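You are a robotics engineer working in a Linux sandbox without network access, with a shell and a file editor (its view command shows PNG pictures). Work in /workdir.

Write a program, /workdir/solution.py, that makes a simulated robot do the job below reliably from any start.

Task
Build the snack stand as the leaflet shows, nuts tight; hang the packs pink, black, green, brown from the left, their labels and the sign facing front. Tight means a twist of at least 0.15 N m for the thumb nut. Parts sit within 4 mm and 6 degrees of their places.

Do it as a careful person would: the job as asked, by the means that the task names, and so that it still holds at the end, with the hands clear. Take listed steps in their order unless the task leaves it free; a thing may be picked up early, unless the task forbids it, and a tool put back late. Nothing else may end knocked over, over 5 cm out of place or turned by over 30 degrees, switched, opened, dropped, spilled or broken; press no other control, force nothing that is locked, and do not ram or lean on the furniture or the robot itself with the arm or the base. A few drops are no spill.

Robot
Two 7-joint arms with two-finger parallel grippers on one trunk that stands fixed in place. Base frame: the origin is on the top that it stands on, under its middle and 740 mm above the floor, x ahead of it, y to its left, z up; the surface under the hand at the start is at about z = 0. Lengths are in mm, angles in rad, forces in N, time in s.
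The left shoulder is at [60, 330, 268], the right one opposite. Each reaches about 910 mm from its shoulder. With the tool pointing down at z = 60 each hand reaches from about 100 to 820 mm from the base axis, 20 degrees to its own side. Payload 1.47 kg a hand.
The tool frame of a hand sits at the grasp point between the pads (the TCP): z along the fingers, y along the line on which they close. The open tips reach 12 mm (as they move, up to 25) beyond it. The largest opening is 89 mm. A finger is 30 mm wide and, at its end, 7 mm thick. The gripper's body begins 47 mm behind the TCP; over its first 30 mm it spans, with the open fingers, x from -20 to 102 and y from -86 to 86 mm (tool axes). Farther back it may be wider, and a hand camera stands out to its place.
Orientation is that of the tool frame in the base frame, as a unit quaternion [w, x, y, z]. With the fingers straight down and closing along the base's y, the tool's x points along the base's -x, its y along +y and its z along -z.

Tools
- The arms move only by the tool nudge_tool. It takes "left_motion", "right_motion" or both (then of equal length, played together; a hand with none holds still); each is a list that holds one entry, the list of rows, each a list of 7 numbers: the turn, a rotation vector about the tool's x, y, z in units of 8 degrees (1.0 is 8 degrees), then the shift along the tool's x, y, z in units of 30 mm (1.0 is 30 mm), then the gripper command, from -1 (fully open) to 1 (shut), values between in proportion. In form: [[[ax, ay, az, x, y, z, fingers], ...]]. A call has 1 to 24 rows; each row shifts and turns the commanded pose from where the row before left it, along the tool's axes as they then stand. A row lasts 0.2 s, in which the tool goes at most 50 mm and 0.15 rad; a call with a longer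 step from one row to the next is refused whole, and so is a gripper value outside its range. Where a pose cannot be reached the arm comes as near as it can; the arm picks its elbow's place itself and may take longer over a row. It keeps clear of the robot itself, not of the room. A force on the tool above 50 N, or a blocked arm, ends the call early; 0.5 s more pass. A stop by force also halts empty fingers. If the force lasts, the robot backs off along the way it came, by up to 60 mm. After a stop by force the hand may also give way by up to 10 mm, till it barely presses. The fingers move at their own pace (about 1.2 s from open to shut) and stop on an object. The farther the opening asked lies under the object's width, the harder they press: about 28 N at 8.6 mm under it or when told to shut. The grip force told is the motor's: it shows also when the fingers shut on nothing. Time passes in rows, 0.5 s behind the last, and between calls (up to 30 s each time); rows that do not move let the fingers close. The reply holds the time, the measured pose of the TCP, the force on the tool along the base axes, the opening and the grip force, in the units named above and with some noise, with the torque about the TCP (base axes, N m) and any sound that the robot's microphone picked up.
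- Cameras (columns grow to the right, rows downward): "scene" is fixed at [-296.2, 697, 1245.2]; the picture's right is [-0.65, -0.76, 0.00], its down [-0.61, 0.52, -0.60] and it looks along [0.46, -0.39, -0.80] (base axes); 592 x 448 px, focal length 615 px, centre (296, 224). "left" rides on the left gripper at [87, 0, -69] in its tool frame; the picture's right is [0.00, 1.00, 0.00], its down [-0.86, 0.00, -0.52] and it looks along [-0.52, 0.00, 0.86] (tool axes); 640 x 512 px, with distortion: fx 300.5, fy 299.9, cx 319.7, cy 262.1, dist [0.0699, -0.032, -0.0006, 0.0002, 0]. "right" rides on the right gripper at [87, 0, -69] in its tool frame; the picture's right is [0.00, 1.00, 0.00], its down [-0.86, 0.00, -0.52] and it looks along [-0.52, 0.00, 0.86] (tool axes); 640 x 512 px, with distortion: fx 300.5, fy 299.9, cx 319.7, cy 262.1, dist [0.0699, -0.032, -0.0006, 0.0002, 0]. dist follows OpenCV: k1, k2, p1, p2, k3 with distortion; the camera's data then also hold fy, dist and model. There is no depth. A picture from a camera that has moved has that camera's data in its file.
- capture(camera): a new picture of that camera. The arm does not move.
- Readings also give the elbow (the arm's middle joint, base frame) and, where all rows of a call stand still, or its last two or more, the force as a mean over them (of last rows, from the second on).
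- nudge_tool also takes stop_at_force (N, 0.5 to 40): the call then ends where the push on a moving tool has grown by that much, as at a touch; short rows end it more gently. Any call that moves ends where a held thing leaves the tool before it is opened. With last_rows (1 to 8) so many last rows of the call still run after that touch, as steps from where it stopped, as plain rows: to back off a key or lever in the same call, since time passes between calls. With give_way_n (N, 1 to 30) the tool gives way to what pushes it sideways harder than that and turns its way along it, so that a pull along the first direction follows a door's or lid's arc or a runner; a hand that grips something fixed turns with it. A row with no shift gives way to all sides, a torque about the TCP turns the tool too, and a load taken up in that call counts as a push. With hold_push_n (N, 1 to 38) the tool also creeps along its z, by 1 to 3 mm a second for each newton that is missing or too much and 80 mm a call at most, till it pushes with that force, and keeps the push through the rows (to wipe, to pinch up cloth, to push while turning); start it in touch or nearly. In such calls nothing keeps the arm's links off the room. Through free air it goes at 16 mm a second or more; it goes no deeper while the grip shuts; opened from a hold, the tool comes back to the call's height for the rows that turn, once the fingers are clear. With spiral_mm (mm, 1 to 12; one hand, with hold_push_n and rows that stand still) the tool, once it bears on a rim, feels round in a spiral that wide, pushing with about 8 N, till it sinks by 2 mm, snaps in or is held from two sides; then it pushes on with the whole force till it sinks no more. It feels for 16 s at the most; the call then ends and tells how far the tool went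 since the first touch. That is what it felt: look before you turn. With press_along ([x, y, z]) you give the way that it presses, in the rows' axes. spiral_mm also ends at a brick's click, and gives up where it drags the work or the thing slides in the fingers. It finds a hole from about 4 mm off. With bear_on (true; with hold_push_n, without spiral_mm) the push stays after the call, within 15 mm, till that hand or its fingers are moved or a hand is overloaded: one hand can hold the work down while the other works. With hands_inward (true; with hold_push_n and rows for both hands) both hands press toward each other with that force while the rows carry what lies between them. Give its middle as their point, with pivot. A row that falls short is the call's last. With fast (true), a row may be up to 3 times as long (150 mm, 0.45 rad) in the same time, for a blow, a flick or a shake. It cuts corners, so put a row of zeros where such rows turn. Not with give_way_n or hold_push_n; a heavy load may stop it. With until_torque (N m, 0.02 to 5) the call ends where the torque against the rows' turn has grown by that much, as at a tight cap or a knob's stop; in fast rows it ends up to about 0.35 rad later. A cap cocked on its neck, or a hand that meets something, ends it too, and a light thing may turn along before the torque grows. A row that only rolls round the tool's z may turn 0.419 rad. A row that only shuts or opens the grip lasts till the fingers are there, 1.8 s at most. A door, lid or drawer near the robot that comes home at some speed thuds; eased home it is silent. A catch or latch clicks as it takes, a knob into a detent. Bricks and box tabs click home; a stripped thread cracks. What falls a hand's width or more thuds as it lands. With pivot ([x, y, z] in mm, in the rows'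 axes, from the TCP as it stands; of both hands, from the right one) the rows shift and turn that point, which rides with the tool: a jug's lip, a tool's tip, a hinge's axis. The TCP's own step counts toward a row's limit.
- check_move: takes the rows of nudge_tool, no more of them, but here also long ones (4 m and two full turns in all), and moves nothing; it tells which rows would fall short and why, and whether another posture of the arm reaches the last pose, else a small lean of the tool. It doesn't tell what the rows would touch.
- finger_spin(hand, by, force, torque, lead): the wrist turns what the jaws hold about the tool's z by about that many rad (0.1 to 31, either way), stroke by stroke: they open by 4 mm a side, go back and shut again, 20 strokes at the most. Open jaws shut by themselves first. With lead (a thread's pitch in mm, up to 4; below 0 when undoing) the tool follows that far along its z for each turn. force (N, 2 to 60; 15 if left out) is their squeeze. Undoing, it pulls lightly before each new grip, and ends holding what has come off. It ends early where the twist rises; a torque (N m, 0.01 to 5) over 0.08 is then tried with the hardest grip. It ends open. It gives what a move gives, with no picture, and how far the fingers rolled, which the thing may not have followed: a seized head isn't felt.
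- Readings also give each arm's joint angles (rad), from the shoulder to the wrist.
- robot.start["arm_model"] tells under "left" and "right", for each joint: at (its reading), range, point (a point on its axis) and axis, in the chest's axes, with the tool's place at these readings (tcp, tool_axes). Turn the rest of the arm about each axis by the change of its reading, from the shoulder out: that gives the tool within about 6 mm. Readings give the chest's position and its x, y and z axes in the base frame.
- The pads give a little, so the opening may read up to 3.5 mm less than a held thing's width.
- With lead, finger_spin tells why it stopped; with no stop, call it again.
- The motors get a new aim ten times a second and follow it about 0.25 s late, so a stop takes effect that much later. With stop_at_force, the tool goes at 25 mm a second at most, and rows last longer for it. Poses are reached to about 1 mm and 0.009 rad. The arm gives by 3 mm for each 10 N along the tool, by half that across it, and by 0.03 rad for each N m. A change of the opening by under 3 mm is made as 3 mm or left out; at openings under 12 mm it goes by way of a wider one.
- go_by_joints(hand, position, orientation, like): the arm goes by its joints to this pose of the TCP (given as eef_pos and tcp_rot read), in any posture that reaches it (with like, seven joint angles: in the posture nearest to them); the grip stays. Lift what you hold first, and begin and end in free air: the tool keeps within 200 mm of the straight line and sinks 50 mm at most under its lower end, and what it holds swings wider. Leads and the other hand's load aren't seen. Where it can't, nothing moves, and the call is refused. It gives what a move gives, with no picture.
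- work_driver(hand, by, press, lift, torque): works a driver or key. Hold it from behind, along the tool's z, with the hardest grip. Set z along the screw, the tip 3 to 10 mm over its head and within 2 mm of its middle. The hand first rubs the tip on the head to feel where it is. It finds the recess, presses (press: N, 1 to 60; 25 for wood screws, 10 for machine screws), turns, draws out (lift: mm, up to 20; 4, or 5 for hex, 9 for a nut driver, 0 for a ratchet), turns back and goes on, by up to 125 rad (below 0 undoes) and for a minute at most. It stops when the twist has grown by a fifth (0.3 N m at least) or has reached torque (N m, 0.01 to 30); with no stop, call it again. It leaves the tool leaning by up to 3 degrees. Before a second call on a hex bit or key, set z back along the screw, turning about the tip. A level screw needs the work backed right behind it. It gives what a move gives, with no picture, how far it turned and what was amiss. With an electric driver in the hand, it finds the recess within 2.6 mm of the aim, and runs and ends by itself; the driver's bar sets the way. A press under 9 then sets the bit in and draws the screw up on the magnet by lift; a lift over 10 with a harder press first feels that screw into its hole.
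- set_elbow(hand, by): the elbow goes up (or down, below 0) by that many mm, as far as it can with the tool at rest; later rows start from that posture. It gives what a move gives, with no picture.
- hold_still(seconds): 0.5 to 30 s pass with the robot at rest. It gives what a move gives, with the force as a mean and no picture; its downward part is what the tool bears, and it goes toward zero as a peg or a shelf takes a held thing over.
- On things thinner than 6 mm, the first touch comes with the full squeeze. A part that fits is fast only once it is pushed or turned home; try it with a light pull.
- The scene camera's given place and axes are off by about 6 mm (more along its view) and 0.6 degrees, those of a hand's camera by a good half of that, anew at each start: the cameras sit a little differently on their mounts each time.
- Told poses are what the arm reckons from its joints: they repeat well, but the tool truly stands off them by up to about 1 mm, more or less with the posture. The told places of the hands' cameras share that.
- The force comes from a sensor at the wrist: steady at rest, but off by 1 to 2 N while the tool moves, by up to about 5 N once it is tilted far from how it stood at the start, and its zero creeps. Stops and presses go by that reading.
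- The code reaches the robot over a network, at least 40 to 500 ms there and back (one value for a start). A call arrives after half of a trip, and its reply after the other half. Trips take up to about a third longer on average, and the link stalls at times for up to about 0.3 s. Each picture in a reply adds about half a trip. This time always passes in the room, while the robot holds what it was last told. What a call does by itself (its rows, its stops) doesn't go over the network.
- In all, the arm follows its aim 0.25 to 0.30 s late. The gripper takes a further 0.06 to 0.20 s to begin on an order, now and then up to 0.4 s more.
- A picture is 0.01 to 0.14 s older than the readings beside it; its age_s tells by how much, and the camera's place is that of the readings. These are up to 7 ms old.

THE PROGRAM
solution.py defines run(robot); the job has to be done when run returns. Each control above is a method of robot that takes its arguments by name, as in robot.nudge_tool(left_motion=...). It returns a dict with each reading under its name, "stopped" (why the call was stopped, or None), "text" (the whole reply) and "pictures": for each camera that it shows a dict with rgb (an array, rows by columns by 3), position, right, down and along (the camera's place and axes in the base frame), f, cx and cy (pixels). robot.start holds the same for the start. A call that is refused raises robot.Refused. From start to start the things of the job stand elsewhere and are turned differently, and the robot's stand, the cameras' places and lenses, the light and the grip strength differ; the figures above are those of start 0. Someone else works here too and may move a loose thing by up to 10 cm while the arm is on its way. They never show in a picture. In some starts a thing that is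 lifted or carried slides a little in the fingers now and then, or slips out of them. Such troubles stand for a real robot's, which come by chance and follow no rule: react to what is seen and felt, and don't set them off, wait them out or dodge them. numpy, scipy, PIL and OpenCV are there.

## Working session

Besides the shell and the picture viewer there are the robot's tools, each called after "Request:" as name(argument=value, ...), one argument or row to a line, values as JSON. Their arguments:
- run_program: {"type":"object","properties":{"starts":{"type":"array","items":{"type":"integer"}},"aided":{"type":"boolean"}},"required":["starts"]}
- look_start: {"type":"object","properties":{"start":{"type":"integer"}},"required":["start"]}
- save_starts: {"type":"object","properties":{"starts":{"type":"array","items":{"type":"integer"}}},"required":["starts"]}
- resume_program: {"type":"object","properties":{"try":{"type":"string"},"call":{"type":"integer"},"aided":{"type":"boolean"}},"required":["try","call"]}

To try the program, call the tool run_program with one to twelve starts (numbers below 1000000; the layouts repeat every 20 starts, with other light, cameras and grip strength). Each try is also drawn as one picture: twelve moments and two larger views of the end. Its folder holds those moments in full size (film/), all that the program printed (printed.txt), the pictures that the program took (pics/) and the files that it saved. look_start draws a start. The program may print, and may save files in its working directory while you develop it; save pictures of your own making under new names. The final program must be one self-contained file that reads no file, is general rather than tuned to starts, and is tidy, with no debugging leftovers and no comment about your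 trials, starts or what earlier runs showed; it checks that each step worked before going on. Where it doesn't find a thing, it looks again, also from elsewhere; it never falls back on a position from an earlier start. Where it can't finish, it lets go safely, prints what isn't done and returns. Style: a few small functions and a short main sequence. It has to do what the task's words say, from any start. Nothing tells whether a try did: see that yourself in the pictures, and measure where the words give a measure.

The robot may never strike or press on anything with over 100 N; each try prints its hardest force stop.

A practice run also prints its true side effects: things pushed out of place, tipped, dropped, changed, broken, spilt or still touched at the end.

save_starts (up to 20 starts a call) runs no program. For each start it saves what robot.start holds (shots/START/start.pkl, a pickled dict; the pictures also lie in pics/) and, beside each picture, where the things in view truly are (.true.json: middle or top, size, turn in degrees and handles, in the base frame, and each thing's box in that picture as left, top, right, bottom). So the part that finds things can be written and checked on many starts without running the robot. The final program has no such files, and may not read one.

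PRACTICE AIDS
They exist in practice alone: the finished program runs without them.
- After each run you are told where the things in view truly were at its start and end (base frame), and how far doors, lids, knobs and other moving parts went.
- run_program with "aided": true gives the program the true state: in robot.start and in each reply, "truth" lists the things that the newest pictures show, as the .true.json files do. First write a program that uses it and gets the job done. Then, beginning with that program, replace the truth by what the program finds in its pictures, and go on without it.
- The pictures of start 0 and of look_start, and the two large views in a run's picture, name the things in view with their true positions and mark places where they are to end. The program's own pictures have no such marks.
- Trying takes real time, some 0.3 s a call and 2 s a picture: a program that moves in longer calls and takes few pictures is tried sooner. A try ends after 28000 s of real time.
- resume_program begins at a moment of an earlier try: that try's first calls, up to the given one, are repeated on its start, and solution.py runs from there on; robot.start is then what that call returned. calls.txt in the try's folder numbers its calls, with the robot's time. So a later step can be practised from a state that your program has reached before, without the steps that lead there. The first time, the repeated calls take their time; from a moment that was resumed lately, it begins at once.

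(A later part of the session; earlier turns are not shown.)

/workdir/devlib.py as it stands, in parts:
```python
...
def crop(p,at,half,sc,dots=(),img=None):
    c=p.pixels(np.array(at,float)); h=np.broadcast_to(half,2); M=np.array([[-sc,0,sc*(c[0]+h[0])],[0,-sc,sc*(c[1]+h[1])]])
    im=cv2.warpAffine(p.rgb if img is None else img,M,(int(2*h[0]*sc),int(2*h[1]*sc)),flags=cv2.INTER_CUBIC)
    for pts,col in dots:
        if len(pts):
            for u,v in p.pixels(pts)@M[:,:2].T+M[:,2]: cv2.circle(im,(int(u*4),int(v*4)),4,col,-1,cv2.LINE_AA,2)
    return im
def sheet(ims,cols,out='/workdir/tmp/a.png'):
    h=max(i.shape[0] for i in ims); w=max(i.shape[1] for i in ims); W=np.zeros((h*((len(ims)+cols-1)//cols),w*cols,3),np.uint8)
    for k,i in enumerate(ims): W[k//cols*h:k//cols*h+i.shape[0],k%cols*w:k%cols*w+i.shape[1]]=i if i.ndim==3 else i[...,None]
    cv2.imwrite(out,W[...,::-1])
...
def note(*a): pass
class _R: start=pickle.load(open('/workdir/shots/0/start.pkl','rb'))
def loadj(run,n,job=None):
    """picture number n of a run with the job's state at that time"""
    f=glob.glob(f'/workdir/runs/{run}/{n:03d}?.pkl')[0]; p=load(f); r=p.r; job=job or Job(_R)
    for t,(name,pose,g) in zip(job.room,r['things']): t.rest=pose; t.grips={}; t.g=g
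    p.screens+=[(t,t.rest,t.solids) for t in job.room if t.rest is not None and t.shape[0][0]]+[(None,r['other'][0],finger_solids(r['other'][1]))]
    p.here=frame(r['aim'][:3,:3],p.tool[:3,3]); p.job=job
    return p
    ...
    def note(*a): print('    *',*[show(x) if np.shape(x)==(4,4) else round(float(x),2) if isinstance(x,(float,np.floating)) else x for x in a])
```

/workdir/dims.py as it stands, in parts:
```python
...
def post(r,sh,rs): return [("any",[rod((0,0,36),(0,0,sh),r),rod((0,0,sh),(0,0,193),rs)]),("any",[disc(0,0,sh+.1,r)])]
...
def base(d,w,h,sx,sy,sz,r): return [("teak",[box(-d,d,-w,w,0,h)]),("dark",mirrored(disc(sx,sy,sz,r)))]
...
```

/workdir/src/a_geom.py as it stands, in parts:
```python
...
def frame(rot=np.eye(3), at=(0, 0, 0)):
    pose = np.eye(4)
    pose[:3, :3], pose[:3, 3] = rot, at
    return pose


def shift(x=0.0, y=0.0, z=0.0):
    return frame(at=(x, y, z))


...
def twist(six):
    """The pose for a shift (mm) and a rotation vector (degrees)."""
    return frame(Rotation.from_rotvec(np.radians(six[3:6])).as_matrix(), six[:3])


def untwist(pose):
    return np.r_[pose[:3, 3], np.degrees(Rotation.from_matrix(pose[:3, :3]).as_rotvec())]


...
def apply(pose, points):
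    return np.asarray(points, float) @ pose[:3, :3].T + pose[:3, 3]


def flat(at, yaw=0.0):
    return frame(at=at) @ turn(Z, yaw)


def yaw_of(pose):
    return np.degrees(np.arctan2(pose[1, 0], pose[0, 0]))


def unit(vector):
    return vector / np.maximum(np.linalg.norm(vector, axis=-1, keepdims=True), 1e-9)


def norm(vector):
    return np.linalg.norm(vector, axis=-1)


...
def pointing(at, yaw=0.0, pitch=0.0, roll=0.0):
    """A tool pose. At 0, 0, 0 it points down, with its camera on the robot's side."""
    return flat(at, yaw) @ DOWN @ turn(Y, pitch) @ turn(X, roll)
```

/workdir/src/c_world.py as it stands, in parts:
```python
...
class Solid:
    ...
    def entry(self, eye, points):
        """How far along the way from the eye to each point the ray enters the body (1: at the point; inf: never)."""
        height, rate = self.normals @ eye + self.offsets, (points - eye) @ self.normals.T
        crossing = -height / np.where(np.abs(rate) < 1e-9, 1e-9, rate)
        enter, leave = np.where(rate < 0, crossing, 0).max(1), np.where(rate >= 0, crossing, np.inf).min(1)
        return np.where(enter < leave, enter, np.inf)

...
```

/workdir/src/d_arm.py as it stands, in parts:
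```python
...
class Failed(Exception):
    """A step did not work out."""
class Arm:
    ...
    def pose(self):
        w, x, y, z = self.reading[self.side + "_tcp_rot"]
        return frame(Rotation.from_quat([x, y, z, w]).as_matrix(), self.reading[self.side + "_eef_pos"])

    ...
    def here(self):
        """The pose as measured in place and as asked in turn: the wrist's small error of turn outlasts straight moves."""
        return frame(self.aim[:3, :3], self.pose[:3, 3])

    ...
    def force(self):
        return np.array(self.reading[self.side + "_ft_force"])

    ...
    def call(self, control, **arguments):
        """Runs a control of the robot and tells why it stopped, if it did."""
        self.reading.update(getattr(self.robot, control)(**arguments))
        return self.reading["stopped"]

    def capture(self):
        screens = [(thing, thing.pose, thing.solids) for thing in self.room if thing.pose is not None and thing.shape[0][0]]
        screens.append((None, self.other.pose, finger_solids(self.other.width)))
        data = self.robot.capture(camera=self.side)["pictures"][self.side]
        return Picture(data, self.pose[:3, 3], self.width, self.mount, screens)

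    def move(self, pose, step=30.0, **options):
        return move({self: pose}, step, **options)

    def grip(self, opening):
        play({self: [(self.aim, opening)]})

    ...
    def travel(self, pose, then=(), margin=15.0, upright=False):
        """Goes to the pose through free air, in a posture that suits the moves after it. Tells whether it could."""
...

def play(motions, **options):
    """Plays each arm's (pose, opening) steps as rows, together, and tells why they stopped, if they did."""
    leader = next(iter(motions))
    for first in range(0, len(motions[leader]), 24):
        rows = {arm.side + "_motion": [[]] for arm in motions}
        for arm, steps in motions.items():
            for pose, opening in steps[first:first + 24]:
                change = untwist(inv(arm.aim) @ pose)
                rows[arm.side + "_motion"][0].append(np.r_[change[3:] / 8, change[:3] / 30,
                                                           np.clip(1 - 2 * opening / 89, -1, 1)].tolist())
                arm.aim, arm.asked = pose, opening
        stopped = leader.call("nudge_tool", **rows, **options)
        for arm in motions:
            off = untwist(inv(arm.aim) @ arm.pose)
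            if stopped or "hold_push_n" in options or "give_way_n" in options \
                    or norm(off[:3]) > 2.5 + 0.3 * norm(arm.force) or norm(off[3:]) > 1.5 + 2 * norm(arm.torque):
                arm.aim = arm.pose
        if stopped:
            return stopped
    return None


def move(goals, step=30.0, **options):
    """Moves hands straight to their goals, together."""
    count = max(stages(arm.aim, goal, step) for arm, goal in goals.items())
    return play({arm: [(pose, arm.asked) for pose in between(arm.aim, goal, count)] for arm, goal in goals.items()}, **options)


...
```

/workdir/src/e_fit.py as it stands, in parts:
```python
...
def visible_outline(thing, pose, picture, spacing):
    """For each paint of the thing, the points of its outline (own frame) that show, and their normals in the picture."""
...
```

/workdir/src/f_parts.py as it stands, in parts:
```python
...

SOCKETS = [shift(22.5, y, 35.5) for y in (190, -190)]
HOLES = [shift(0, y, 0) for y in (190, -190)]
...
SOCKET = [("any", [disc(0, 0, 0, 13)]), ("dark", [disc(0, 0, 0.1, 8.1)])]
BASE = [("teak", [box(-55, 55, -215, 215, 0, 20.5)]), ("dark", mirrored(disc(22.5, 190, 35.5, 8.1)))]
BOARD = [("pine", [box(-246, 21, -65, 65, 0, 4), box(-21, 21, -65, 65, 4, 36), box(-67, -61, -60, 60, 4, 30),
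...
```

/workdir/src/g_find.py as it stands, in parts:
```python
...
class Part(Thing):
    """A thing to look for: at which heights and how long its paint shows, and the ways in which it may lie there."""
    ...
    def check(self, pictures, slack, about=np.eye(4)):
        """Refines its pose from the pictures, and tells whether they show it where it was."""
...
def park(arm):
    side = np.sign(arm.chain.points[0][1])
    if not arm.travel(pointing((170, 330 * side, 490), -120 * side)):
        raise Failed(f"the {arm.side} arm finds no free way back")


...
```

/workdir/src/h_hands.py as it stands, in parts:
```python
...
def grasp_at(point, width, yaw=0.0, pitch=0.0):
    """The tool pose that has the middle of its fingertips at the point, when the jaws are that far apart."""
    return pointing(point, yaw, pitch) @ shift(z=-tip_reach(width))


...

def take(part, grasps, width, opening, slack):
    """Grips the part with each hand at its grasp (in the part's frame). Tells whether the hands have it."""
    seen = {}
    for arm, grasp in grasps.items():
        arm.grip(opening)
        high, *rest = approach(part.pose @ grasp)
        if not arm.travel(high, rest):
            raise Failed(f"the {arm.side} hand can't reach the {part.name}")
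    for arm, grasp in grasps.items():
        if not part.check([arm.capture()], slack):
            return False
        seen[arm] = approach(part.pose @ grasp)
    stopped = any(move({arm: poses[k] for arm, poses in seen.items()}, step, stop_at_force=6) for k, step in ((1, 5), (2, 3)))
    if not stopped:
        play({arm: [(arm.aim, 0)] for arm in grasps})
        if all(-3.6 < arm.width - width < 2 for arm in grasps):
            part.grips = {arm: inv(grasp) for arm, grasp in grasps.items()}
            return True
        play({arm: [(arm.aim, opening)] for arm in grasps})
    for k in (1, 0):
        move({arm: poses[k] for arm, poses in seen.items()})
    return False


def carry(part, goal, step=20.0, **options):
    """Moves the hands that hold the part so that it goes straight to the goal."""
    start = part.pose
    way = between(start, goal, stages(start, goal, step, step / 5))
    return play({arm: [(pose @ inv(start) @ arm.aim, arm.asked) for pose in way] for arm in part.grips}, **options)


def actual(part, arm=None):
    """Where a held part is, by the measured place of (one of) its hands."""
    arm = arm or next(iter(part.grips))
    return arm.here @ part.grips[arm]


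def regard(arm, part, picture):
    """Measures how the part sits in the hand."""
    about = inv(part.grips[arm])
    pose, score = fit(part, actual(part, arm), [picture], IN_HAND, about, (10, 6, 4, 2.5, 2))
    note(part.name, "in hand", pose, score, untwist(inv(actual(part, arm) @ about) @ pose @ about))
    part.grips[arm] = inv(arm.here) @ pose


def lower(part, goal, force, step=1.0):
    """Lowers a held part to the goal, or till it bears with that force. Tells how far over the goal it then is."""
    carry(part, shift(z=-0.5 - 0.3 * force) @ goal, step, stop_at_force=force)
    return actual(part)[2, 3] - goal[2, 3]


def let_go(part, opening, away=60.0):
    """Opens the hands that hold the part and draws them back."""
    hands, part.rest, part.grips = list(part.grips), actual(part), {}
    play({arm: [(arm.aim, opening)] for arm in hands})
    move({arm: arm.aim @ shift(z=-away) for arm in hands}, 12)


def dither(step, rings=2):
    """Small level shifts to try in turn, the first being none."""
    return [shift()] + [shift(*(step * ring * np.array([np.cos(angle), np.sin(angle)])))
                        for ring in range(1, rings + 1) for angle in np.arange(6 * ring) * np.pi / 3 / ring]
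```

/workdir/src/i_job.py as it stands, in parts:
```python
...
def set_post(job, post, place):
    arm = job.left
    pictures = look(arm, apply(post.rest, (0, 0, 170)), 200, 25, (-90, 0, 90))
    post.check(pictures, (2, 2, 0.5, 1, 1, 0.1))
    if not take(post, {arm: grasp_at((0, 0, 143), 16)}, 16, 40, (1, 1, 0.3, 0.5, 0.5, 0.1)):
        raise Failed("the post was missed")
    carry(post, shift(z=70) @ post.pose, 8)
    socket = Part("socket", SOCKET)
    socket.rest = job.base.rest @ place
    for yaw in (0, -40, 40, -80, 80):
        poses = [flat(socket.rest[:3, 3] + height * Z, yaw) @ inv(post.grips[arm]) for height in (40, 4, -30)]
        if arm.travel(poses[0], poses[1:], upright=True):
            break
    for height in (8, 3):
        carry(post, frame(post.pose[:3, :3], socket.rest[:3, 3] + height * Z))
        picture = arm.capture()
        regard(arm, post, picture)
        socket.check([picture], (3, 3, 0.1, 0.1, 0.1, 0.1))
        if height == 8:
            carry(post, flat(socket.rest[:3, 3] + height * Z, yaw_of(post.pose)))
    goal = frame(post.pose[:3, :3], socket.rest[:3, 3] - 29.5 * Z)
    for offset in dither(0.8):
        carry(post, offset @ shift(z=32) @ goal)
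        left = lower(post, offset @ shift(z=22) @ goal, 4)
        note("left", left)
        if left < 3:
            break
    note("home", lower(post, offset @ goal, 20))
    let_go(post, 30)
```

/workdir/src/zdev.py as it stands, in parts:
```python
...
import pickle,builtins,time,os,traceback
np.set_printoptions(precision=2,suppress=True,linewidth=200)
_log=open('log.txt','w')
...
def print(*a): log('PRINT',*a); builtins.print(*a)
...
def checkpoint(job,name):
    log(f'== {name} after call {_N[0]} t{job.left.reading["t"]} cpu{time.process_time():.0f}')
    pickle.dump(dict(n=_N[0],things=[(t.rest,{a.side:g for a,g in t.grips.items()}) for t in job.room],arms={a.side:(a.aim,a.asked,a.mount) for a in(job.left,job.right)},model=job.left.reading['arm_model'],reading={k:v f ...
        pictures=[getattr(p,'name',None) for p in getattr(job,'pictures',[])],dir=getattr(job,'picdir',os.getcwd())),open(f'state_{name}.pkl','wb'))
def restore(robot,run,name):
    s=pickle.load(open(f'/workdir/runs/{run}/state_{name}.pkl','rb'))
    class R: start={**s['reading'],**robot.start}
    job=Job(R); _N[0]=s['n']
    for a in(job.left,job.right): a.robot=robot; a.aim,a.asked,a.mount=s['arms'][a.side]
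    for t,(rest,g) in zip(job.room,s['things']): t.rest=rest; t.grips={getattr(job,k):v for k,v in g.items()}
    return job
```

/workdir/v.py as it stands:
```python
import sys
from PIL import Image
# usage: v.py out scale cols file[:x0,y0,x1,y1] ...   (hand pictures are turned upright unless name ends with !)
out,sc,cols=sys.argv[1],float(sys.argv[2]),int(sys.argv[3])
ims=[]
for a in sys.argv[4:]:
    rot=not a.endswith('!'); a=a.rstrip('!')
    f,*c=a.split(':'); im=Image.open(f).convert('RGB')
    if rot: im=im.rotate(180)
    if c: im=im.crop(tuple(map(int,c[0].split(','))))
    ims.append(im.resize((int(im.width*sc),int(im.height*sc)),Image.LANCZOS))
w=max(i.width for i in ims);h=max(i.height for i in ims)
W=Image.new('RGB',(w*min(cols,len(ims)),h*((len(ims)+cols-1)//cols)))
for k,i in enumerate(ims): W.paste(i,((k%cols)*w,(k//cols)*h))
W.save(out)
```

```bash
cd /workdir && ./lg 015 'base spot'
```

```text
 * base spot 1 [305.8 -8.1 -0.2] y0.4 z[-0. -0.] 0.86
 * parts board spot 1 [476.6 314.1 1.4] y-2.1 z[0.01 0.01] 0.86
 * rail spot 1 [431.4 -8.2 13.3] y-1.9 z[-0.03 0.01] 0.7
 * sign spot 1 [493.3 -8.1 4.2] y-1.8 z[-0.04 0.] 0.72
 * leaflet spot 2 [537.1 234.6 7.1] y-0.5 z[0.5 -0.01] 0.84
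 #23 r go_by t33.4 p[405.1 -323.3 316.2] y-179.6 z[-0.41 -0.] w88.3/0 F[0. 0.2 0.6] [0. -0.1 -0. 1.9 0. 1.8 0.] 
 #24 picture 024r
 #25 r go_by t37.4 p[258.9 -323.3 315.6] y-0.2 z[0.4 -0.01] w88.3/0 F[-0.1 -0.1 0.2] [-0.5 -1.5 0.2 2.8 0.4 1.5 2.7] 
 #26 picture 026r
 * pink pack spot 1 [351.7 -328.2 136.4] y-5.1 z[-0. 0.] 0.85
 * black pack spot 1 [228.1 -317.1 135.7] y-5.1 z[-0.02 0.01] 0.88
 * green pack spot 1 [413.5 -334. 136.4] y-5.0 z[0. 0.01] 0.85
 * brown pack spot 1 [289.7 -322.9 136.4] y-5.2 z[0.03 0.] 0.85
 #27 r go_by t40.6 p[170.2 -330.2 490.2] y119.9 z[0. 0.] w88.3/0 F[-0.1 0.2 0.1] [-0. -0.9 0. 1.9 0. 2.2 1.] 
== survey after call 27 t40.6 cpu5
 #28 l go_by t42.6 p[479.3 336. 301.2] y-90.2 z[-0. -0.16] w88.8/0 F[-0.2 -0.1 0.] [-0.1 -0.2 -0. 2. 0.2 1.3 1.4] 
 #29 picture 029l
 #30 l go_by t45.0 p[490.8 347.2 301.4] y0.2 z[0.15 0.] w88.8/0 F[0.1 -0.2 0.3] [-1.1 -0.5 0.9 2.1 0.5 1.2 2.7] 
 #31 picture 031l
 * post check [478.9 346.1 4.2] y-2.1 z[0. 0.] 0.73 [1.04 -0.01 -0.93 0.41 -0.27 0.]
 #32 l nudge1 t46.8 p[490.6 347.4 301.4] y0.2 z[0.15 0.] w40.5/0 F[0.1 -0.2 0.4] M[0.03 0.02 0.] 
 #33 l go_by t47.9 p[478.5 345.7 217.2] y-2.3 z[0. -0.] w40.5/0 F[-0.2 -0.3 0.2] [-1.2 -0.4 1.1 2.2 0.4 1.1 2.8] 
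 #34 picture 034l
 * post check [478.7 345.9 4.2] y-2.1 z[-0. -0.] 0.71 [-0.15 -0.22 -0. 0.03 -0.17 0.]
 #35 l nudge5 t49.6 p[478.2 345.5 197.] y-2.3 z[0. -0.] w40.5/0 F[-0.1 -0.1 0.3] M[0.02 -0.01 0.] saf6 
 #36 l nudge9 t52.0 p[477.6 345.7 171.4] y-2.3 z[0. -0.] w40.5/0 F[0.1 0.1 -0.2] M[0. 0.03 0.01] saf6 
 #37 l nudge1 t53.4 p[477.9 345.9 172.4] y-2.3 z[0. -0.] w16.0/26 F[0.1 -0.1 0.1] M[0.03 0.01 0.] 
 #38 l nudge9 t55.8 p[478.6 346. 242.7] y-2.3 z[0. -0.] w16.0/26 F[-0.1 0.6 -0.5] M[-0.06 -0.02 0.] 
 #39 l go_by t57.3 p[478.1 347. 392.6] y-2.3 z[0. -0.] w16.0/26 F[-0.3 -0.1 -1.] [-1.3 -0.4 1. 1.8 0.3 1.6 2.8] 
 #40 l go_by t64.1 p[326.6 182.5 243.7] y0.0 z[0. 0.] w16.0/26 F[-0.2 0. -0.9] [0.5 -0.6 -0. 2.5 -0. 1.2 -2.6] 
 #41 l nudge2 t65.1 p[327.1 182.1 211.3] y0.0 z[0. 0.] w16.0/26 F[-0.5 -0.3 -0.8] M[0.04 -0.07 -0.01] 
 #42 picture 042l
 * post in hand [328.3 182.6 43.] y0.0 z[-0.01 -0.] 0.85 [0.02 -0.03 0.35 -0.16 -0.41 -0.01]
 * socket check [326.9 182. 35.6] y0.4 z[-0. -0.] 0.8 [0.02 0.01 0. 0. -0. -0.]
 #43 l nudge1 t66.1 p[326.6 182.3 211.7] y-0.0 z[-0. -0.01] w16.0/26 F[-0.4 -0.3 -1.] M[0.05 -0.07 0.] 
 #44 l nudge1 t66.8 p[327. 182.3 207.2] y-0.0 z[-0. -0.01] w16.0/26 F[-0.6 -0.1 -0.8] M[0.03 -0.07 0.01] 
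 #45 picture 045l
 * post in hand [325.2 181.8 39.] y0.0 z[0.01 0.] 0.84 [0.25 -0.05 -0.1 0.16 0.51 0.]
 * socket check [326.9 182.2 35.6] y0.4 z[-0. -0.] 0.8 [-0.03 0.18 0. -0. -0. -0.]
 #46 l nudge1 t67.8 p[328.6 182.4 206.8] y-0.0 z[-0. -0.01] w16.0/26 F[-0.4 -0.1 -1.] M[0.03 -0.05 0.] 
 #47 l nudge12 t69.5 p[328.7 182.2 204.6] y-0.0 z[-0. -0.01] w16.0/26 F[0.2 0.1 0.1] M[-0.02 0.01 0.] saf4 stopped in row 6 (left hand): the force on the tool changed by as much as was asked
 * left 8.23
 #48 l nudge1 t70.3 p[328.9 183.7 206.] y0.0 z[-0.01 0.] w16.0/26 F[0.1 -0.1 -1.] M[0.02 0.02 0.] 
 #49 l nudge12 t71.9 p[329.9 182.9 204.8] y0.0 z[-0.01 0.] w16.0/26 F[-0.3 0. 0.1] M[0.04 -0.04 -0.01] saf4 stopped in row 5 (left hand): the force on the tool changed by as much as was aske
 * left 8.43
 #50 l nudge1 t72.6 p[328.7 184. 206.2] y-0.0 z[-0.02 -0.01] w16.0/26 F[-0.2 -0.1 -1.] M[0.02 -0.01 0.] 
 #51 l nudge12 t75.6 p[328.3 183.5 193.8] y-0.0 z[-0.01 -0.01] w16.0/26 F[0.4 -0.1 -0.8] M[-0.05 0.03 0.] saf4 
 * left -2.57
 #52 l nudge24 t81.1 p[329.2 183.3 174.7] y-0.0 z[-0.01 -0.01] w16.0/26 F[-0.9 0.6 7.9] M[0.03 0.12 0.] saf20 
 #53 l nudge3 t82.3 p[329.8 182.7 174.8] y-0.0 z[-0.01 -0.01] w16.0/26 F[-0.8 0.8 12.7] M[0.16 0.18 0.] saf20 
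 * home 0.44
 #54 l nudge1 t83.9 p[329.7 182.7 174.7] y-0.0 z[-0.01 -0.01] w30.0/0 F[-0.2 -0.1 -0.3] M[0.02 -0.02 0.] 
 #55 l nudge6 t85.7 p[327.9 183.8 227.3] y-0.0 z[-0.01 -0.01] w30.0/0 F[-0.2 -0.2 -0.3] M[0.03 -0.02 -0.01] 
== post0 after call 55 t85.7 cpu6
 #56 l go_by t91.3 p[476.8 271.5 301.9] y-89.8 z[0. -0.15] w30.0/0 F[0. -0.1 -0.5] [0. -0.2 0. 2.1 0.2 1.3 1.6] 
 #57 picture 057l
 #58 l go_by t97.2 p[488. 283.2 302.2] y-0.1 z[0.16 -0.] w30.0/0 F[0.1 0.1 0.2] [0.9 -0.4 -0.7 2.2 -0.3 1.1 -2.8] 
 #59 picture 059l
 * post check [476.7 281.8 4.8] y-2.1 z[-0. 0.] 0.75 [1.23 -0.32 -0.89 0.27 -0.34 -0.]
 #60 l nudge1 t98.5 p[488. 283.2 302.] y0.0 z[0.16 0.] w40.0/0 F[0.1 0.1 0.3] M[-0.01 0.04 -0.01] 
 #61 l go_by t99.7 p[476.7 282.6 217.5] y-2.1 z[-0. -0.] w40.0/0 F[0. 0.2 0.] [1.2 -0.3 -1. 2.2 -0.3 1.1 -2.8] 
 #62 picture 062l
 * post check [476.5 281.8 4.7] y-2.1 z[-0.01 0.] 0.76 [-0.18 0.03 -0.04 0.11 -0.24 0.]
 #63 l nudge5 t101.4 p[475.3 281.9 197.5] y-2.2 z[0.01 -0.] w40.0/0 F[0. -0.1 -0.3] M[0. 0.02 0.] saf6 
 #64 l nudge9 t103.8 p[475.7 282.1 172.4] y-2.2 z[0.01 -0.] w40.0/0 F[-0.1 -0.4 -0.2] M[0.06 0.01 0.01] saf6 
 #65 l nudge1 t105.2 p[475.6 282.1 172.3] y-2.2 z[0.01 -0.] w16.0/26 F[-0.1 -0.2 -0.2] M[0.06 0.02 0.] 
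 #66 l nudge9 t107.5 p[475.3 281.6 242.6] y-2.2 z[0.01 -0.] w16.0/26 F[-0.3 -0.1 -1.2] M[0.01 -0.03 -0.01] 
 #67 l go_by t110.5 p[330.5 -196.7 243.3] y-0.1 z[0. 0.] w16.0/26 F[0.3 0.2 -1.1] [1.1 0.4 0. 1.4 -0. 1.3 -2.] 
 #68 l nudge2 t112.3 p[329.7 -197.9 210.8] y-0.1 z[0. 0.] w16.0/26 F[0.2 0. -0.9] M[0. 0.05 0.01] 
 #69 picture 069l
 * post in hand [329.8 -197.6 42.4] y-0.0 z[0. -0.] 0.77 [-0.19 -0.02 0.38 -0.1 0.05 0.03]
 * socket check [329.2 -197.8 35.1] y0.4 z[-0. -0.] 0.79 [-0.21 0.13 0. 0. -0. -0.]
 #70 l nudge1 t113.2 p[328.9 -197.2 211.7] y-0.1 z[0. 0.] w16.0/26 F[-0.1 -0.2 -0.9] M[0.03 -0.01 0.] 
 #71 l nudge1 t114.0 p[329. -197.4 206.1] y-0.1 z[0. 0.] w16.0/26 F[-0.2 -0.2 -1.1] M[0.04 -0.01 0.] 
 #72 picture 072l
 * post in hand [327.8 -197.1 37.7] y-0.0 z[0.01 -0.] 0.78 [0.02 0.02 -0.01 -0.11 0.47 0.01]
 * socket check [329. -197.9 35.1] y0.4 z[-0. -0.] 0.8 [-0.27 -0.11 0. 0. -0. -0.]
 #73 l nudge1 t114.9 p[329.9 -198.4 206.3] y-0.1 z[0. 0.] w16.0/26 F[-0.1 -0.3 -1.3] M[0.04 0. -0.01] 
 #74 l nudge12 t117.9 p[329.8 -198.4 194.3] y-0.1 z[0. 0.] w16.0/26 F[-0.2 -0.2 -1.1] M[0.02 -0.01 -0.01] saf4 
 * left -1.64
 #75 l nudge24 t123.2 p[330. -199.3 174.9] y-0.1 z[0. 0.01] w16.0/26 F[-1.8 1.1 5.9] M[0.23 0. 0.] saf20 
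 #76 l nudge3 t124.5 p[330.7 -199.5 174.5] y-0.1 z[0. -0.01] w16.0/26 F[-2.9 3.5 16.2] M[0.47 0.15 0.] saf20 
 * home 0.56
 #77 l nudge1 t126.5 p[330.9 -199. 174.5] y-0.1 z[-0. -0.01] w30.0/0 F[-0.4 -0.2 0.2] M[0.03 -0.05 -0.01] 
 #78 l nudge6 t128.2 p[330. -196.7 222.1] y-0.1 z[-0. -0.01] w30.0/0 F[-0.1 -0.3 -0.2] M[0.05 0. -0.01] 
== post1 after call 78 t128.2 cpu7
```

```bash
cd /workdir && sed -i 's/^np.set_printoptions(precision=2,suppress=True,linewidth=200)/np.set_printoptions(precision=3,suppress=True,linewidth=200)/' src/zdev.py && sed -n 40,56p runs/015_start112/calls.txt | cut -c1-400; cat > tmp/t6.py <<'E'
exec(open('/workdir/devlib.py').read())
np.set_printoptions(precision=3)
ims=[]
for n,k in((42,0),(45,0),(69,1),(72,1)):
    p=loadj('015_start112',n); job=p.job; post=job.posts[k]
    T,s=fit(post,p.here@post.g['left'],[p],IN_HAND,inv(post.g['left'])); post.rest=T
    p.screens=[(o,T if o is post else P,S) for o,P,S in p.screens]
    so=Part('s',SOCKET); S,s2=fit(so,job.base.rest@SOCKETS[k],[p],(3,3,.1,.1,.1,.1))
    print(n,'tool',p.tool[:3,3],untwist(p.tool@DOWN)[3:],'aim',untwist(p.r['aim']@DOWN),'foot',T[:3,3],untwist(inv(p.tool)@T)[:3],'socket',S[:3,3])
    ims.append(crop(p,S[:3,3]+(0,0,10),32,5,[(apply(T,q),(0,255,255)) for _,q,_ in visible_outline(post,T,p,3)]+[(apply(S,q),(255,255,0)) for _,q,_ in visible_outline(so,S,p,3)]))
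sheet(ims,4)
E
python3 tmp/t6.py
```

```text
40 64.1 s go_by_joints
41 65.1 s nudge_tool
42 65.2 s capture
43 66.1 s nudge_tool
44 66.8 s nudge_tool
45 66.9 s capture
46 67.8 s nudge_tool
47 69.5 s nudge_tool
48 70.3 s nudge_tool
49 71.9 s nudge_tool
50 72.6 s nudge_tool
51 75.6 s nudge_tool
52 81.1 s nudge_tool
53 82.3 s nudge_tool
54 83.9 s nudge_tool
55 85.7 s nudge_tool
56 91.3 s go_by_joints
42 tool [327.1 182.1 211.3] [ 0.05  -0.286  0.01 ] aim [326.872 182.027 211.621   0.     -0.      0.   ] foot [328.28  182.552  42.961] [ -0.34    0.306 168.343] socket [326.907 182.037  35.63 ]
45 tool [327.  182.3 207.2] [-0.291  0.102  0.015] aim [326.909 182.072 206.976  -0.164   0.409  -0.001] foot [325.246 181.768  38.963] [  1.454   0.322 168.24 ] socket [326.858 182.218  35.63 ]
69 tool [ 329.7 -197.9  210.8] [ 0.15  -0.147 -0.097] aim [ 329.437 -197.964  211.065    0.      -0.       0.   ] foot [ 329.756 -197.612   42.428] [  0.377  -0.154 168.372] socket [ 329.246 -197.842   35.073]
72 tool [ 329.  -197.4  206.1] [ 0.202 -0.134 -0.092] aim [ 329.039 -197.811  206.448   -0.105   -0.045    0.   ] foot [ 327.799 -197.091   37.736] [  1.595  -0.285 168.361] socket [ 328.991 -197.982   35.071]
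```

View /workdir/tmp/a.png

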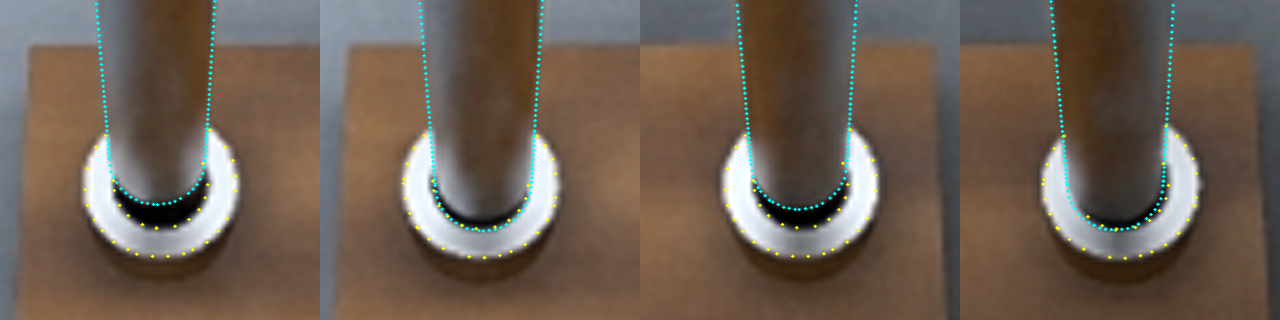

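```bash
cd /workdir && cat > exp.py <<'E'
def run(robot):
    job=restore(robot,'015_start112','post1'); a=job.left
    a.grip(12)
    T=pointing(job.base.rest[:3,3]+(0,0,100)); a.travel(T)
    def rep(s): log(s,'pos',a.pose[:3,3],'rot',untwist(a.pose@DOWN)[3:],'F',a.force)
    def rows(n,dz,**k):
        s=a.call('nudge_tool',left_motion=[[[0,0,0,0,0,dz/30,1-2*12/89]]*n],**k); rep(f'{n}x{dz} {k} {s}')
    rep('start'); rows(5,10)
    for i in range(5):
        rows(12,1,stop_at_force=4); rows(1,0); rows(1,-3)
    for i in range(2):
        rows(12,1,stop_at_force=15); rows(1,0); rows(1,-3);rows(1,-3)
    rows(12,3,stop_at_force=6); rows(1,0); rows(1,-3);rows(1,-3)
    rows(12,5,stop_at_force=6); rows(1,0); rows(1,-3);rows(1,-3)
    rows(2,-20)
    for w in (0,8,0,10,0,6,11,14):
        a.call('nudge_tool',left_motion=[[[0,0,0,0,0,0,1-2*w/89]]]); log('open',w,a.width,a.reading['t'])
    log(a.reading['text'])
E
```

```text
(no output)
```

Request:
resume_program(
  try="015_start112",
  call=78,
)

```text
start 112: the program ran to its end; ended at 178 s after 44 calls; force stops 0; side effects: none; picture: runs/016_start112/film.png
truly, at the start (base frame, mm): stand base middle [305.0, -8.0, 18.0], turned -90.0 degrees; post middle [479.0, 346.0, 101.0], turned -92.0 degrees; post middle [476.0, 282.0, 101.0], turned -92.0 degrees; notched rail middle [433.0, -6.0, 29.0], turned -92.0 degrees; stand sign middle [491.0, -8.0, 50.0], turned -92.0 degrees; hook middle [316.0, 352.0, 27.0], turned -92.0 degrees; pink wafer hang pack middle [351.0, -328.0, 77.0], turned -95.0 degrees; hook middle [314.0, 288.0, 27.0], turned -92.0 degrees; spiral biscuit hang pack middle [227.0, -317.0, 77.0], turned -95.0 degrees; hook middle [391.0, 349.0, 26.0], turned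 -92.0 degrees; green wafer hang pack middle [413.0, -334.0, 77.0], turned -95.0 degrees; hook middle [389.0, 285.0, 26.0], turned -92.0 degrees; chocolate wafer hang pack middle [290.0, -322.0, 77.0], turned -95.0 degrees; thumb nut middle [251.0, 354.0, 10.0], turned -92.0 degrees; thumb nut middle [249.0, 290.0, 10.0], turned -92.0 degrees; rail rest middle [455.0, -7.0, 13.0], turned -92.0 degrees
truly, at the end (base frame, mm): stand base middle [305.0, -8.0, 18.0], turned -90.0 degrees; post middle [326.0, 182.0, 103.0], turned -90.0 degrees; post middle [328.0, -198.0, 103.0], turned -90.0 degrees; notched rail middle [433.0, -6.0, 29.0], turned -92.0 degrees; stand sign middle [491.0, -8.0, 50.0], turned -92.0 degrees; hook middle [316.0, 352.0, 27.0], turned -92.0 degrees; pink wafer hang pack middle [351.0, -328.0, 77.0], turned -95.0 degrees; hook middle [314.0, 288.0, 27.0], turned -92.0 degrees; spiral biscuit hang pack middle [227.0, -317.0, 77.0], turned -95.0 degrees; hook middle [391.0, 349.0, 27.0], turned -92.0 degrees; green wafer hang pack middle [413.0, -334.0, 77.0], turned -95.0 degrees; hook middle [389.0, 285.0, 27.0], turned -92.0 degrees; chocolate wafer hang pack middle [290.0, -322.0, 77.0], turned -95.0 degrees; thumb nut middle [251.0, 354.0, 10.0], turned -92.0 degrees; thumb nut middle [249.0, 290.0, 10.0], turned -92.0 degrees; rail rest middle [455.0, -7.0, 13.0], turned -92.0 degrees
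```

```bash
cd /workdir && ./lg 016 | grep -v '^ #' | cut -c1-200
```

```text
start pos [305.7 -8. 99.4] rot [-0. -0.115 -0.229] F [-0.4 -0.2 -0.4]
5x10 {} None pos [305.6 -7.7 50.] rot [0.115 -0. -0.344] F [0.3 0.1 0.]
12x1 saf4 stopped in row 6 (left hand): the force on the tool changed by as much as was asked; the commanded pose now lies on the row's line, as far along as the tool got pos [305.8 -8.2 47.
1x0 {} None pos [305.8 -8.2 47.5] rot [-0. -0.115 -0.229] F [-0.3 0.2 0.6]
1x-3 {} None pos [305.7 -8.1 50.8] rot [-0. -0.115 -0.229] F [-0.4 0.3 -0.2]
12x1 saf4 stopped in row 5 (left hand): the force on the tool changed by as much as was asked; the commanded pose now lies on the row's line, as far along as the tool got pos [305.6 -8.1 47.
1x0 {} None pos [305.6 -8.1 47.4] rot [-0. -0.115 -0.344] F [-0.6 0.1 0.]
1x-3 {} None pos [305.8 -7.9 50.8] rot [-0. -0.115 -0.229] F [-0.2 -0.2 -0.1]
12x1 saf4 stopped in row 6 (left hand): the force on the tool changed by as much as was asked; the commanded pose now lies on the row's line, as far along as the tool got pos [305.9 -8.2 47.
1x0 {} None pos [305.9 -8.2 47.5] rot [-0. -0.115 -0.344] F [-0.5 0.2 0.3]
1x-3 {} None pos [305.9 -8.1 50.7] rot [-0. -0.115 -0.344] F [-0.5 -0.2 -0.3]
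12x1 saf4 stopped in row 5 (left hand): the force on the tool changed by as much as was asked; the commanded pose now lies on the row's line, as far along as the tool got pos [305.9 -8.2 47.
1x0 {} None pos [305.9 -8.2 47.2] rot [-0. -0.115 -0.344] F [-0.3 0.2 0.]
1x-3 {} None pos [305.5 -8.1 50.8] rot [-0. -0.115 -0.344] F [-0.2 -0.1 -0.4]
12x1 saf4 stopped in row 5 (left hand): the force on the tool changed by as much as was asked; the commanded pose now lies on the row's line, as far along as the tool got pos [305.8 -8.4 47.
1x0 {} None pos [305.9 -8.5 47.3] rot [-0. -0.115 -0.344] F [-0.5 0. -0.1]
1x-3 {} None pos [305.8 -8.4 50.3] rot [-0. -0.115 -0.344] F [-0.4 0.3 -0.3]
12x1 saf15 stopped in row 11 (left hand): the force on the tool changed by as much as was asked; the commanded pose now lies on the row's line, as far along as the tool got pos [305.7 -8.7 4
1x0 {} None pos [305.7 -8.7 47.3] rot [-0. -0.115 -0.344] F [-0.6 0. 0.5]
1x-3 {} None pos [305.2 -8.1 50.1] rot [-0. -0.115 -0.344] F [-0.4 -0.1 0.1]
1x-3 {} None pos [305. -7.8 53.6] rot [-0. -0.115 -0.229] F [-0.4 -0.2 0.1]
12x1 saf15 stopped in row 12 (left hand): the force on the tool changed by as much as was asked; the commanded pose now lies on the row's line, as far along as the tool got pos [305.8 -8.9 4
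1x0 {} None pos [305.7 -8.8 47.5] rot [-0. -0.115 -0.229] F [-0.2 -0.3 0.2]
1x-3 {} None pos [305.7 -8.2 50.7] rot [-0. -0.115 -0.229] F [-0.2 -0.2 -0.2]
1x-3 {} None pos [305.6 -8.6 53.3] rot [-0. -0.115 -0.344] F [-0.2 0.2 -0.4]
12x3 saf6 stopped in row 4 (left hand): the force on the tool changed by as much as was asked; the commanded pose now lies on the row's line, as far along as the tool got pos [305.9 -8.8 47.
1x0 {} None pos [305.8 -8.6 47.4] rot [-0. -0.115 -0.229] F [-0.2 0.1 -0.2]
1x-3 {} None pos [305.6 -8.5 50.4] rot [-0. -0.115 -0.229] F [0.1 0.3 -0.2]
1x-3 {} None pos [306.6 -8. 53.5] rot [-0. -0.115 -0.229] F [-0.5 0. -0.5]
12x5 saf6 stopped in row 3 (left hand): the force on the tool changed by as much as was asked; the commanded pose now lies on the row's line, as far along as the tool got pos [305.9 -8.5 47.
1x0 {} None pos [305.8 -8.3 47.4] rot [-0. -0.115 -0.229] F [-0.2 0. 0.]
1x-3 {} None pos [305.6 -7.9 50.6] rot [-0. -0.115 -0.229] F [-0.5 0. 0.1]
1x-3 {} None pos [305.9 -8.2 53.3] rot [-0. -0.115 -0.229] F [-0.5 -0.1 -0.4]
2x-20 {} None pos [305.4 -7.7 93.6] rot [-0. -0.115 -0.229] F [-0.4 -0.2 -0.4]
open 0 0.0 170.3
open 8 8.0 171.3
open 0 0.0 172.3
open 10 9.9 173.5
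open 0 0.0 174.7
open 6 6.0 175.8
open 11 10.8 176.8
open 14 14.0 178.1
t: 178.1
left_eef_pos: [305.5, -7.7, 93.4]
left_tcp_rot: [0.001, 0.002, 1.0, 0.0]
left_ft_force: [-0.4, -0.3, -0.2]
left_mean force: [-0.4, -0.36, -0.21]
left_wrist_torque: [0.05, -0.05, -0.02]
left_grip_width: 14.0
left_gripper_force: 0.0
left_joint angles: [0.833, 0.047, 0.11, 2.417, -0.01, 0.677, -2.196]
left_elbow: [100.0, 277.0, 558.2]
right_eef_pos: [170.1, -330.1, 490.1]
right_tcp_rot: [-0.002, 0.865, -0.502, 0.0]
right_ft_force: [-0.4, 0.1, 0.3]
right_mean force: [-0.42, 0.13, 0.43]
right_wrist_torque: [0.0, -0.06, 0.0]
right_grip_width: 88.3
right_gripper_force: 0.0
right_joint angles: [-0.033, -0.948, 0.005, 1.927, 0.009, 2.161, 1.026]
right_elbow: [-146.9, -322.9, 481.9]
left joints allow a turn about the tool's z of: [0.873, -5.236]
chest position: [0.1, 0.3, 267.9]
chest axes: [[1.0, 0.0, 0.0], [0.0, 1.0, 0.0], [0.0, 0.0, 1.0]]
```

```bash
cd /workdir
python3 - <<'E'
s=open('src/d_arm.py').read()
a=s.index('def play('); b=s.index('def move(goals')
s=s[:a]+'''def nearest_on(way, pose):
    """The pose on a way of straight pieces that is nearest to this one."""
    found = []
    for start, end in zip(way, way[1:]):
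        piece, got = (np.r_[other[:3, 3] - start[:3, 3], untwist(inv(start) @ other)[3:]] for other in (end, pose))
        piece *= np.clip(piece @ got / max(piece @ piece, 1e-6), 0 if found else -20, 1)
        found.append((norm(got - piece), frame(at=piece[:3]) @ start @ twist(np.r_[0, 0, 0, piece[3:]])))
    return min(found, key=lambda entry: entry[0])[1]


def play(motions, **options):
    """Plays each arm's (pose, opening) steps as rows, together, and tells why they stopped, if they did."""
    leader = next(iter(motions))
    for first in range(0, len(motions[leader]), 24):
        ways, rows = {}, {}
        for arm, steps in motions.items():
            poses, openings = zip(*steps[first:first + 24])
            ways[arm], arm.asked = (arm.aim, *poses), openings[-1]
            changes = np.array([untwist(inv(before) @ after) for before, after in zip(ways[arm], poses)])
            rows[arm.side + "_motion"] = [np.c_[changes[:, 3:] / 8, changes[:, :3] / 30, 1 - np.array(openings) / 44.5].tolist()]
        stopped = leader.call("nudge_tool", **rows, **options)
        for arm, way in ways.items():
            arm.aim = nearest_on(way, arm.pose) if stopped else way[-1]
            off = untwist(inv(arm.aim) @ arm.pose)
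            if norm(off[:3]) > 2.5 + 0.5 * norm(arm.force) or norm(off[3:]) > 1.5 + 3 * norm(arm.torque):
                note("re-based", off)
                arm.aim = arm.pose
        if stopped:
            return stopped
    return None


'''+s[b:]
open('src/d_arm.py','w').write(s)

s=open('src/h_hands.py').read()
s=s.replace('''def take(part, grasps, width, opening, slack):''','''def take(part, grasps, width, opening, slack, later=()):''')
s=s.replace("if not arm.travel(high, rest):","if not arm.travel(high, rest + [pose @ grasp for pose in later]):")
s=s.replace("(10, 6, 4, 2.5, 2))\n    note(part.name, \"in hand\"","(5, 3, 2, 2))\n    note(part.name, \"in hand\"")
a=s.index('def lower('); b=s.index('def let_go')
s=s[:a]+'''def lower(part, goal, force):
    """Lowers a held part to the goal, or till it bears with that force. Tells how far over the goal it then is."""
    end = shift(z=-0.55 * force) @ goal
    carry(part, end, max(1.0, norm((end - part.pose)[:3, 3]) / 23), stop_at_force=force)
    return actual(part)[2, 3] - goal[2, 3]


def enter(part, goals, depth):
    """Tries one goal after the other, each that deep in an opening, till the part goes in. Gives the one that worked."""
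    for goal in goals:
        carry(part, shift(z=depth + 2) @ goal)
        left = lower(part, goal, 3.5)
        note("enter", left)
        if left < depth - 3.5:
            return goal
    raise Failed(f"the {part.name} doesn't go in")


'''+s[b:]
open('src/h_hands.py','w').write(s)
s=open('src/f_parts.py').read()
s=s.replace("box(-55, 55, -215, 215, 0, 20.5)","box(-55, 55, -215, 215, 0, 22)").replace("y, 35.5)","y, 36)").replace("190, 35.5, 8.1","190, 36, 8.1")
open('src/f_parts.py','w').write(s)

s=open('src/i_job.py').read()
a=s.index('    for height in (8, 3):')
s=s[:a]+'''    carry(post, frame(post.pose[:3, :3], socket.rest[:3, 3] + 12 * Z))
    picture = arm.capture()
    regard(arm, post, picture)
    socket.check([picture], (3, 3, 0.1, 0.1, 0.1, 0.1))
    goal = flat(socket.rest[:3, 3], yaw_of(post.pose))
    goal = enter(post, [offset @ shift(z=-7) @ goal for offset in dither(0.8)], 7)
    note("home", lower(post, shift(z=-23) @ goal, 15))
    let_go(post, 30)
    post.rest = flat(socket.rest[:3, 3] - 30 * Z)


def spanning(left, right, at, y):
    """The upright pose whose y runs from the right point to the left one, and that has that y of its own at a point."""
    along = unit(left - right)
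    back = unit(np.cross(along, Z))
    return frame(np.c_[back, along, np.cross(back, along)], at - y * along)


def set_rail(job):
    rail, hands = job.rail, (job.left, job.right)
    seat = job.base.rest @ shift(22.5, 0, 178)
    aside, raised = seat @ shift(32, 0, 25), shift(z=195) @ rail.rest
    grasps = {arm: grasp_at((0, 100 * side, 7), 6, -90 * side) for arm, side in zip(hands, (1, -1))}
    if not take(rail, grasps, 5.8, 24, (3, 3, 0.5, 0.3, 1, 1), (raised, aside)):
        raise Failed("the rail was missed")
    carry(rail, shift(z=15) @ rail.pose, 4)
    carry(rail, shift(z=180) @ rail.pose)
    carry(rail, aside)
    studs = []
    for arm, post, hole in zip(hands, job.posts, HOLES):
        picture = arm.capture()
        regard(arm, rail, picture)
        post.check([picture], (1.5, 1.5, 0.2, 0.7, 0.7, 0.1), shift(z=15))
        studs.append(apply(post.rest, (0, 0, 193)) - (actual(rail, arm) @ hole)[:3, 3])
    left, right = ((actual(rail) @ hole)[:3, 3] + way * (1, 1, 0) for hole, way in zip(HOLES, studs))
    left[2] = right[2] = seat[2, 3] + 21
    note("studs", left, right, norm(left - right))
    carry(rail, spanning(left, right + 9 * Z, left + 4 * Z, 190))
    goal = enter(rail, [offset @ spanning(left, right + 9 * Z, left - 7 * Z, 190) for offset in dither(1.2)], 7)
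    left = (goal @ HOLES[0])[:3, 3] - 9 * Z
    goal = enter(rail, [spanning(left, end, end, -190) for end in (apply(offset, right - 7 * Z) for offset in dither(1.2))], 7)
    note("home", lower(rail, flat(np.r_[goal[:2, 3], seat[2, 3]], yaw_of(goal)), 8))
    let_go(rail, 24)
'''
open('src/i_job.py','w').write(s)
E
cat > exp.py <<'E'
def run(robot):
    job=restore(robot,'015_start112','post1')
    for p,S in zip(job.posts,SOCKETS): p.rest=job.base.rest@S@shift(z=-30)
    park(job.left)
    set_rail(job); checkpoint(job,'rail')
E
```

```text
(no output)
```

Request:
resume_program(
  try="015_start112",
  call=78,
)

```text
start 112: the program ran to its end; ended at 149 s after 13 calls; force stops 0; side effects: none; picture: runs/017_start112/film.png
truly, at the start (base frame, mm): stand base middle [305.0, -8.0, 18.0], turned -90.0 degrees; post middle [479.0, 346.0, 101.0], turned -92.0 degrees; post middle [476.0, 282.0, 101.0], turned -92.0 degrees; notched rail middle [433.0, -6.0, 29.0], turned -92.0 degrees; stand sign middle [491.0, -8.0, 50.0], turned -92.0 degrees; hook middle [316.0, 352.0, 27.0], turned -92.0 degrees; pink wafer hang pack middle [351.0, -328.0, 77.0], turned -95.0 degrees; hook middle [314.0, 288.0, 27.0], turned -92.0 degrees; spiral biscuit hang pack middle [227.0, -317.0, 77.0], turned -95.0 degrees; hook middle [391.0, 349.0, 26.0], turned -92.0 degrees; green wafer hang pack middle [413.0, -334.0, 77.0], turned -95.0 degrees; hook middle [389.0, 285.0, 26.0], turned -92.0 degrees; chocolate wafer hang pack middle [290.0, -322.0, 77.0], turned -95.0 degrees; thumb nut middle [251.0, 354.0, 10.0], turned -92.0 degrees; thumb nut middle [249.0, 290.0, 10.0], turned -92.0 degrees; rail rest middle [455.0, -7.0, 13.0], turned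 -92.0 degrees
truly, at the end (base frame, mm): stand base middle [305.0, -8.0, 18.0], turned -90.0 degrees; post middle [326.0, 182.0, 103.0], turned -90.0 degrees; post middle [328.0, -198.0, 103.0], turned -90.0 degrees; notched rail middle [433.0, -6.0, 29.0], turned -92.0 degrees; stand sign middle [495.0, -8.0, 50.0], turned -92.0 degrees; hook middle [316.0, 352.0, 27.0], turned -92.0 degrees; pink wafer hang pack middle [351.0, -328.0, 77.0], turned -95.0 degrees; hook middle [314.0, 288.0, 27.0], turned -92.0 degrees; spiral biscuit hang pack middle [227.0, -317.0, 77.0], turned -95.0 degrees; hook middle [391.0, 349.0, 27.0], turned -92.0 degrees; green wafer hang pack middle [413.0, -334.0, 77.0], turned -95.0 degrees; hook middle [389.0, 285.0, 27.0], turned -92.0 degrees; chocolate wafer hang pack middle [290.0, -322.0, 77.0], turned -95.0 degrees; thumb nut middle [251.0, 354.0, 10.0], turned -92.0 degrees; thumb nut middle [249.0, 290.0, 10.0], turned -92.0 degrees; rail rest middle [455.0, -7.0, 13.0], turned -92.0 degrees
CRASH Failed('the rail was missed')
```

```bash
cd /workdir && sed -i 's/; s\/\\{.stop_at/; s\/the force on the tool changed by as much.*\/F\/; s\/\\{.stop_at/' lg && ./lg 017
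```

```text
 #79 l go_by t129.3 p[329.3 -197.9 282.4] y-0.1 z[-0. -0.006] w30.0/0 F[-0.3 -0.1 -0.5] [1. 0.4 0.1 1.4 -0. 1.4 -2.] 
 #80 l go_by t132.0 p[374.3 137.3 462.5] y120.3 z[0.018 0.024] w30.0/0 F[-0.3 -0.2 -0.3] [0.5 -0.3 0. 1.6 -0. 1.8 -0.5] 
 #81 l go_by t134.4 p[170. 330.1 490.1] y-119.9 z[0. -0.004] w30.0/0 F[0. 0.1 -0.2] [-0. -0.9 0. 1.9 0. 2.2 1.] 
 #82 l nudge1 t135.4 p[170.1 330.3 489.9] y-119.8 z[-0.002 -0.001] w23.9/0 F[-0.1 0. 0.3] M[0.01 0. -0.01] 
 #83 l go_by t138.0 p[433.3 92.4 98.3] y-92.0 z[0.027 -0.013] w23.9/0 F[-0.3 0.2 0.3] [0.5 0.1 0. 2.3 -0. 0.7 2.1] 
 #84 r nudge1 t139.8 p[170.2 -330.1 490.] y119.7 z[0.002 0.003] w23.9/0 F[-0.4 0.3 0.3] M[-0.03 -0.07 0.] 
 #85 r go_by t142.3 p[426.5 -106.9 97.7] y88.4 z[0.024 -0.01] w24.4/0 F[-0.5 -0.1 0.5] [0.5 0.1 0.1 2.4 -0. 0.7 2.2] 
 #86 picture 086l
 * rail check [427.2 -5.8 14.1] y-1.9 z[-0.004 0.003] 0.87 [-4.179 2.298 0.983 0.368 1.311 -0.003]
 #87 picture 087r
 * rail check [427.7 -5.6 14.7] y-1.7 z[-0.004 -0.002] 0.87 [0.433 0.201 0.551 0.316 -0.018 0.279]
 #88 l nudge6 t144.5 p[430.1 94.6 69.9] y-91.9 z[0.003 -0.] w23.9/0 F[0. 0.3 0.1] M[-0.03 0.02 -0.01] saf6 
 #88 r nudge6 t144.5 p[424.7 -105.3 71.2] y88.2 z[0. 0.003] w23.9/0 F[-0.5 0.2 0.6] M[-0.02 -0.08 0.] saf6 
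 #89 l nudge9 t146.9 p[431.1 94.4 51.7] y-91.8 z[0.008 -0.003] w23.9/0 F[-0.4 0. -0.1] M[-0.01 -0.05 -0.01] saf6 stopped in row 9 (right hand): F
 #89 r nudge9 t146.9 p[426.3 -105.8 54.1] y88.1 z[0.007 0.004] w23.9/0 F[-0.8 -0.2 0.2] M[0.03 -0.11 0.01] saf6 stopped in row 9 (right hand): F
 #90 l nudge1 t147.7 p[430.4 94.2 70.5] y-91.8 z[0.008 -0.003] w23.9/0 F[-0.3 -0.3 -0.1] M[0.06 -0.03 -0.01] 
 #90 r nudge1 t147.7 p[424. -105.7 71.5] y88.1 z[0.006 0.006] w24.4/0 F[-0.3 -0.1 0.3] M[0.02 -0.05 0.] 
 #91 l nudge1 t148.6 p[430. 94.7 98.6] y-91.8 z[0.008 -0.003] w23.9/0 F[-0.2 0.1 -0.5] M[-0.01 -0.01 0.] 
 #91 r nudge1 t148.6 p[424.3 -105.9 98.1] y88.2 z[0.006 0.006] w24.4/0 F[0. 0.2 0.] M[-0.02 0. 0.] 
Traceback (most recent call last):
 File "solution.py", line 5, in run
 try: _run(robot)
 ~~~~^^^^^^^
 File "/workdir/exp.py", line 5, in run
 set_rail(job); checkpoint(job,'rail')
 ~~~~~~~~^^^^^
 File "/workdir/src/i_job.py", line 90, in set_rail
 raise Failed("the rail was missed")
<run_path>.Failed: the rail was missed
```

```bash
cd /workdir && ls runs/017_start112/film runs/017_start112/pics; python3 v.py tmp/a.png 0.9 2 runs/017_start112/086l.png runs/017_start112/087r.png
```

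```text
runs/017_start112/film:
00_126s.png
01_126s.png
02_134s.png
03_134s.png
04_134s.png
05_134s.png
06_142s.png
07_142s.png
08_142s.png
09_142s.png
10_149s.png
11_149s.png

runs/017_start112/pics:
108_left.json
108_left.png
109_right.json
109_right.png
```

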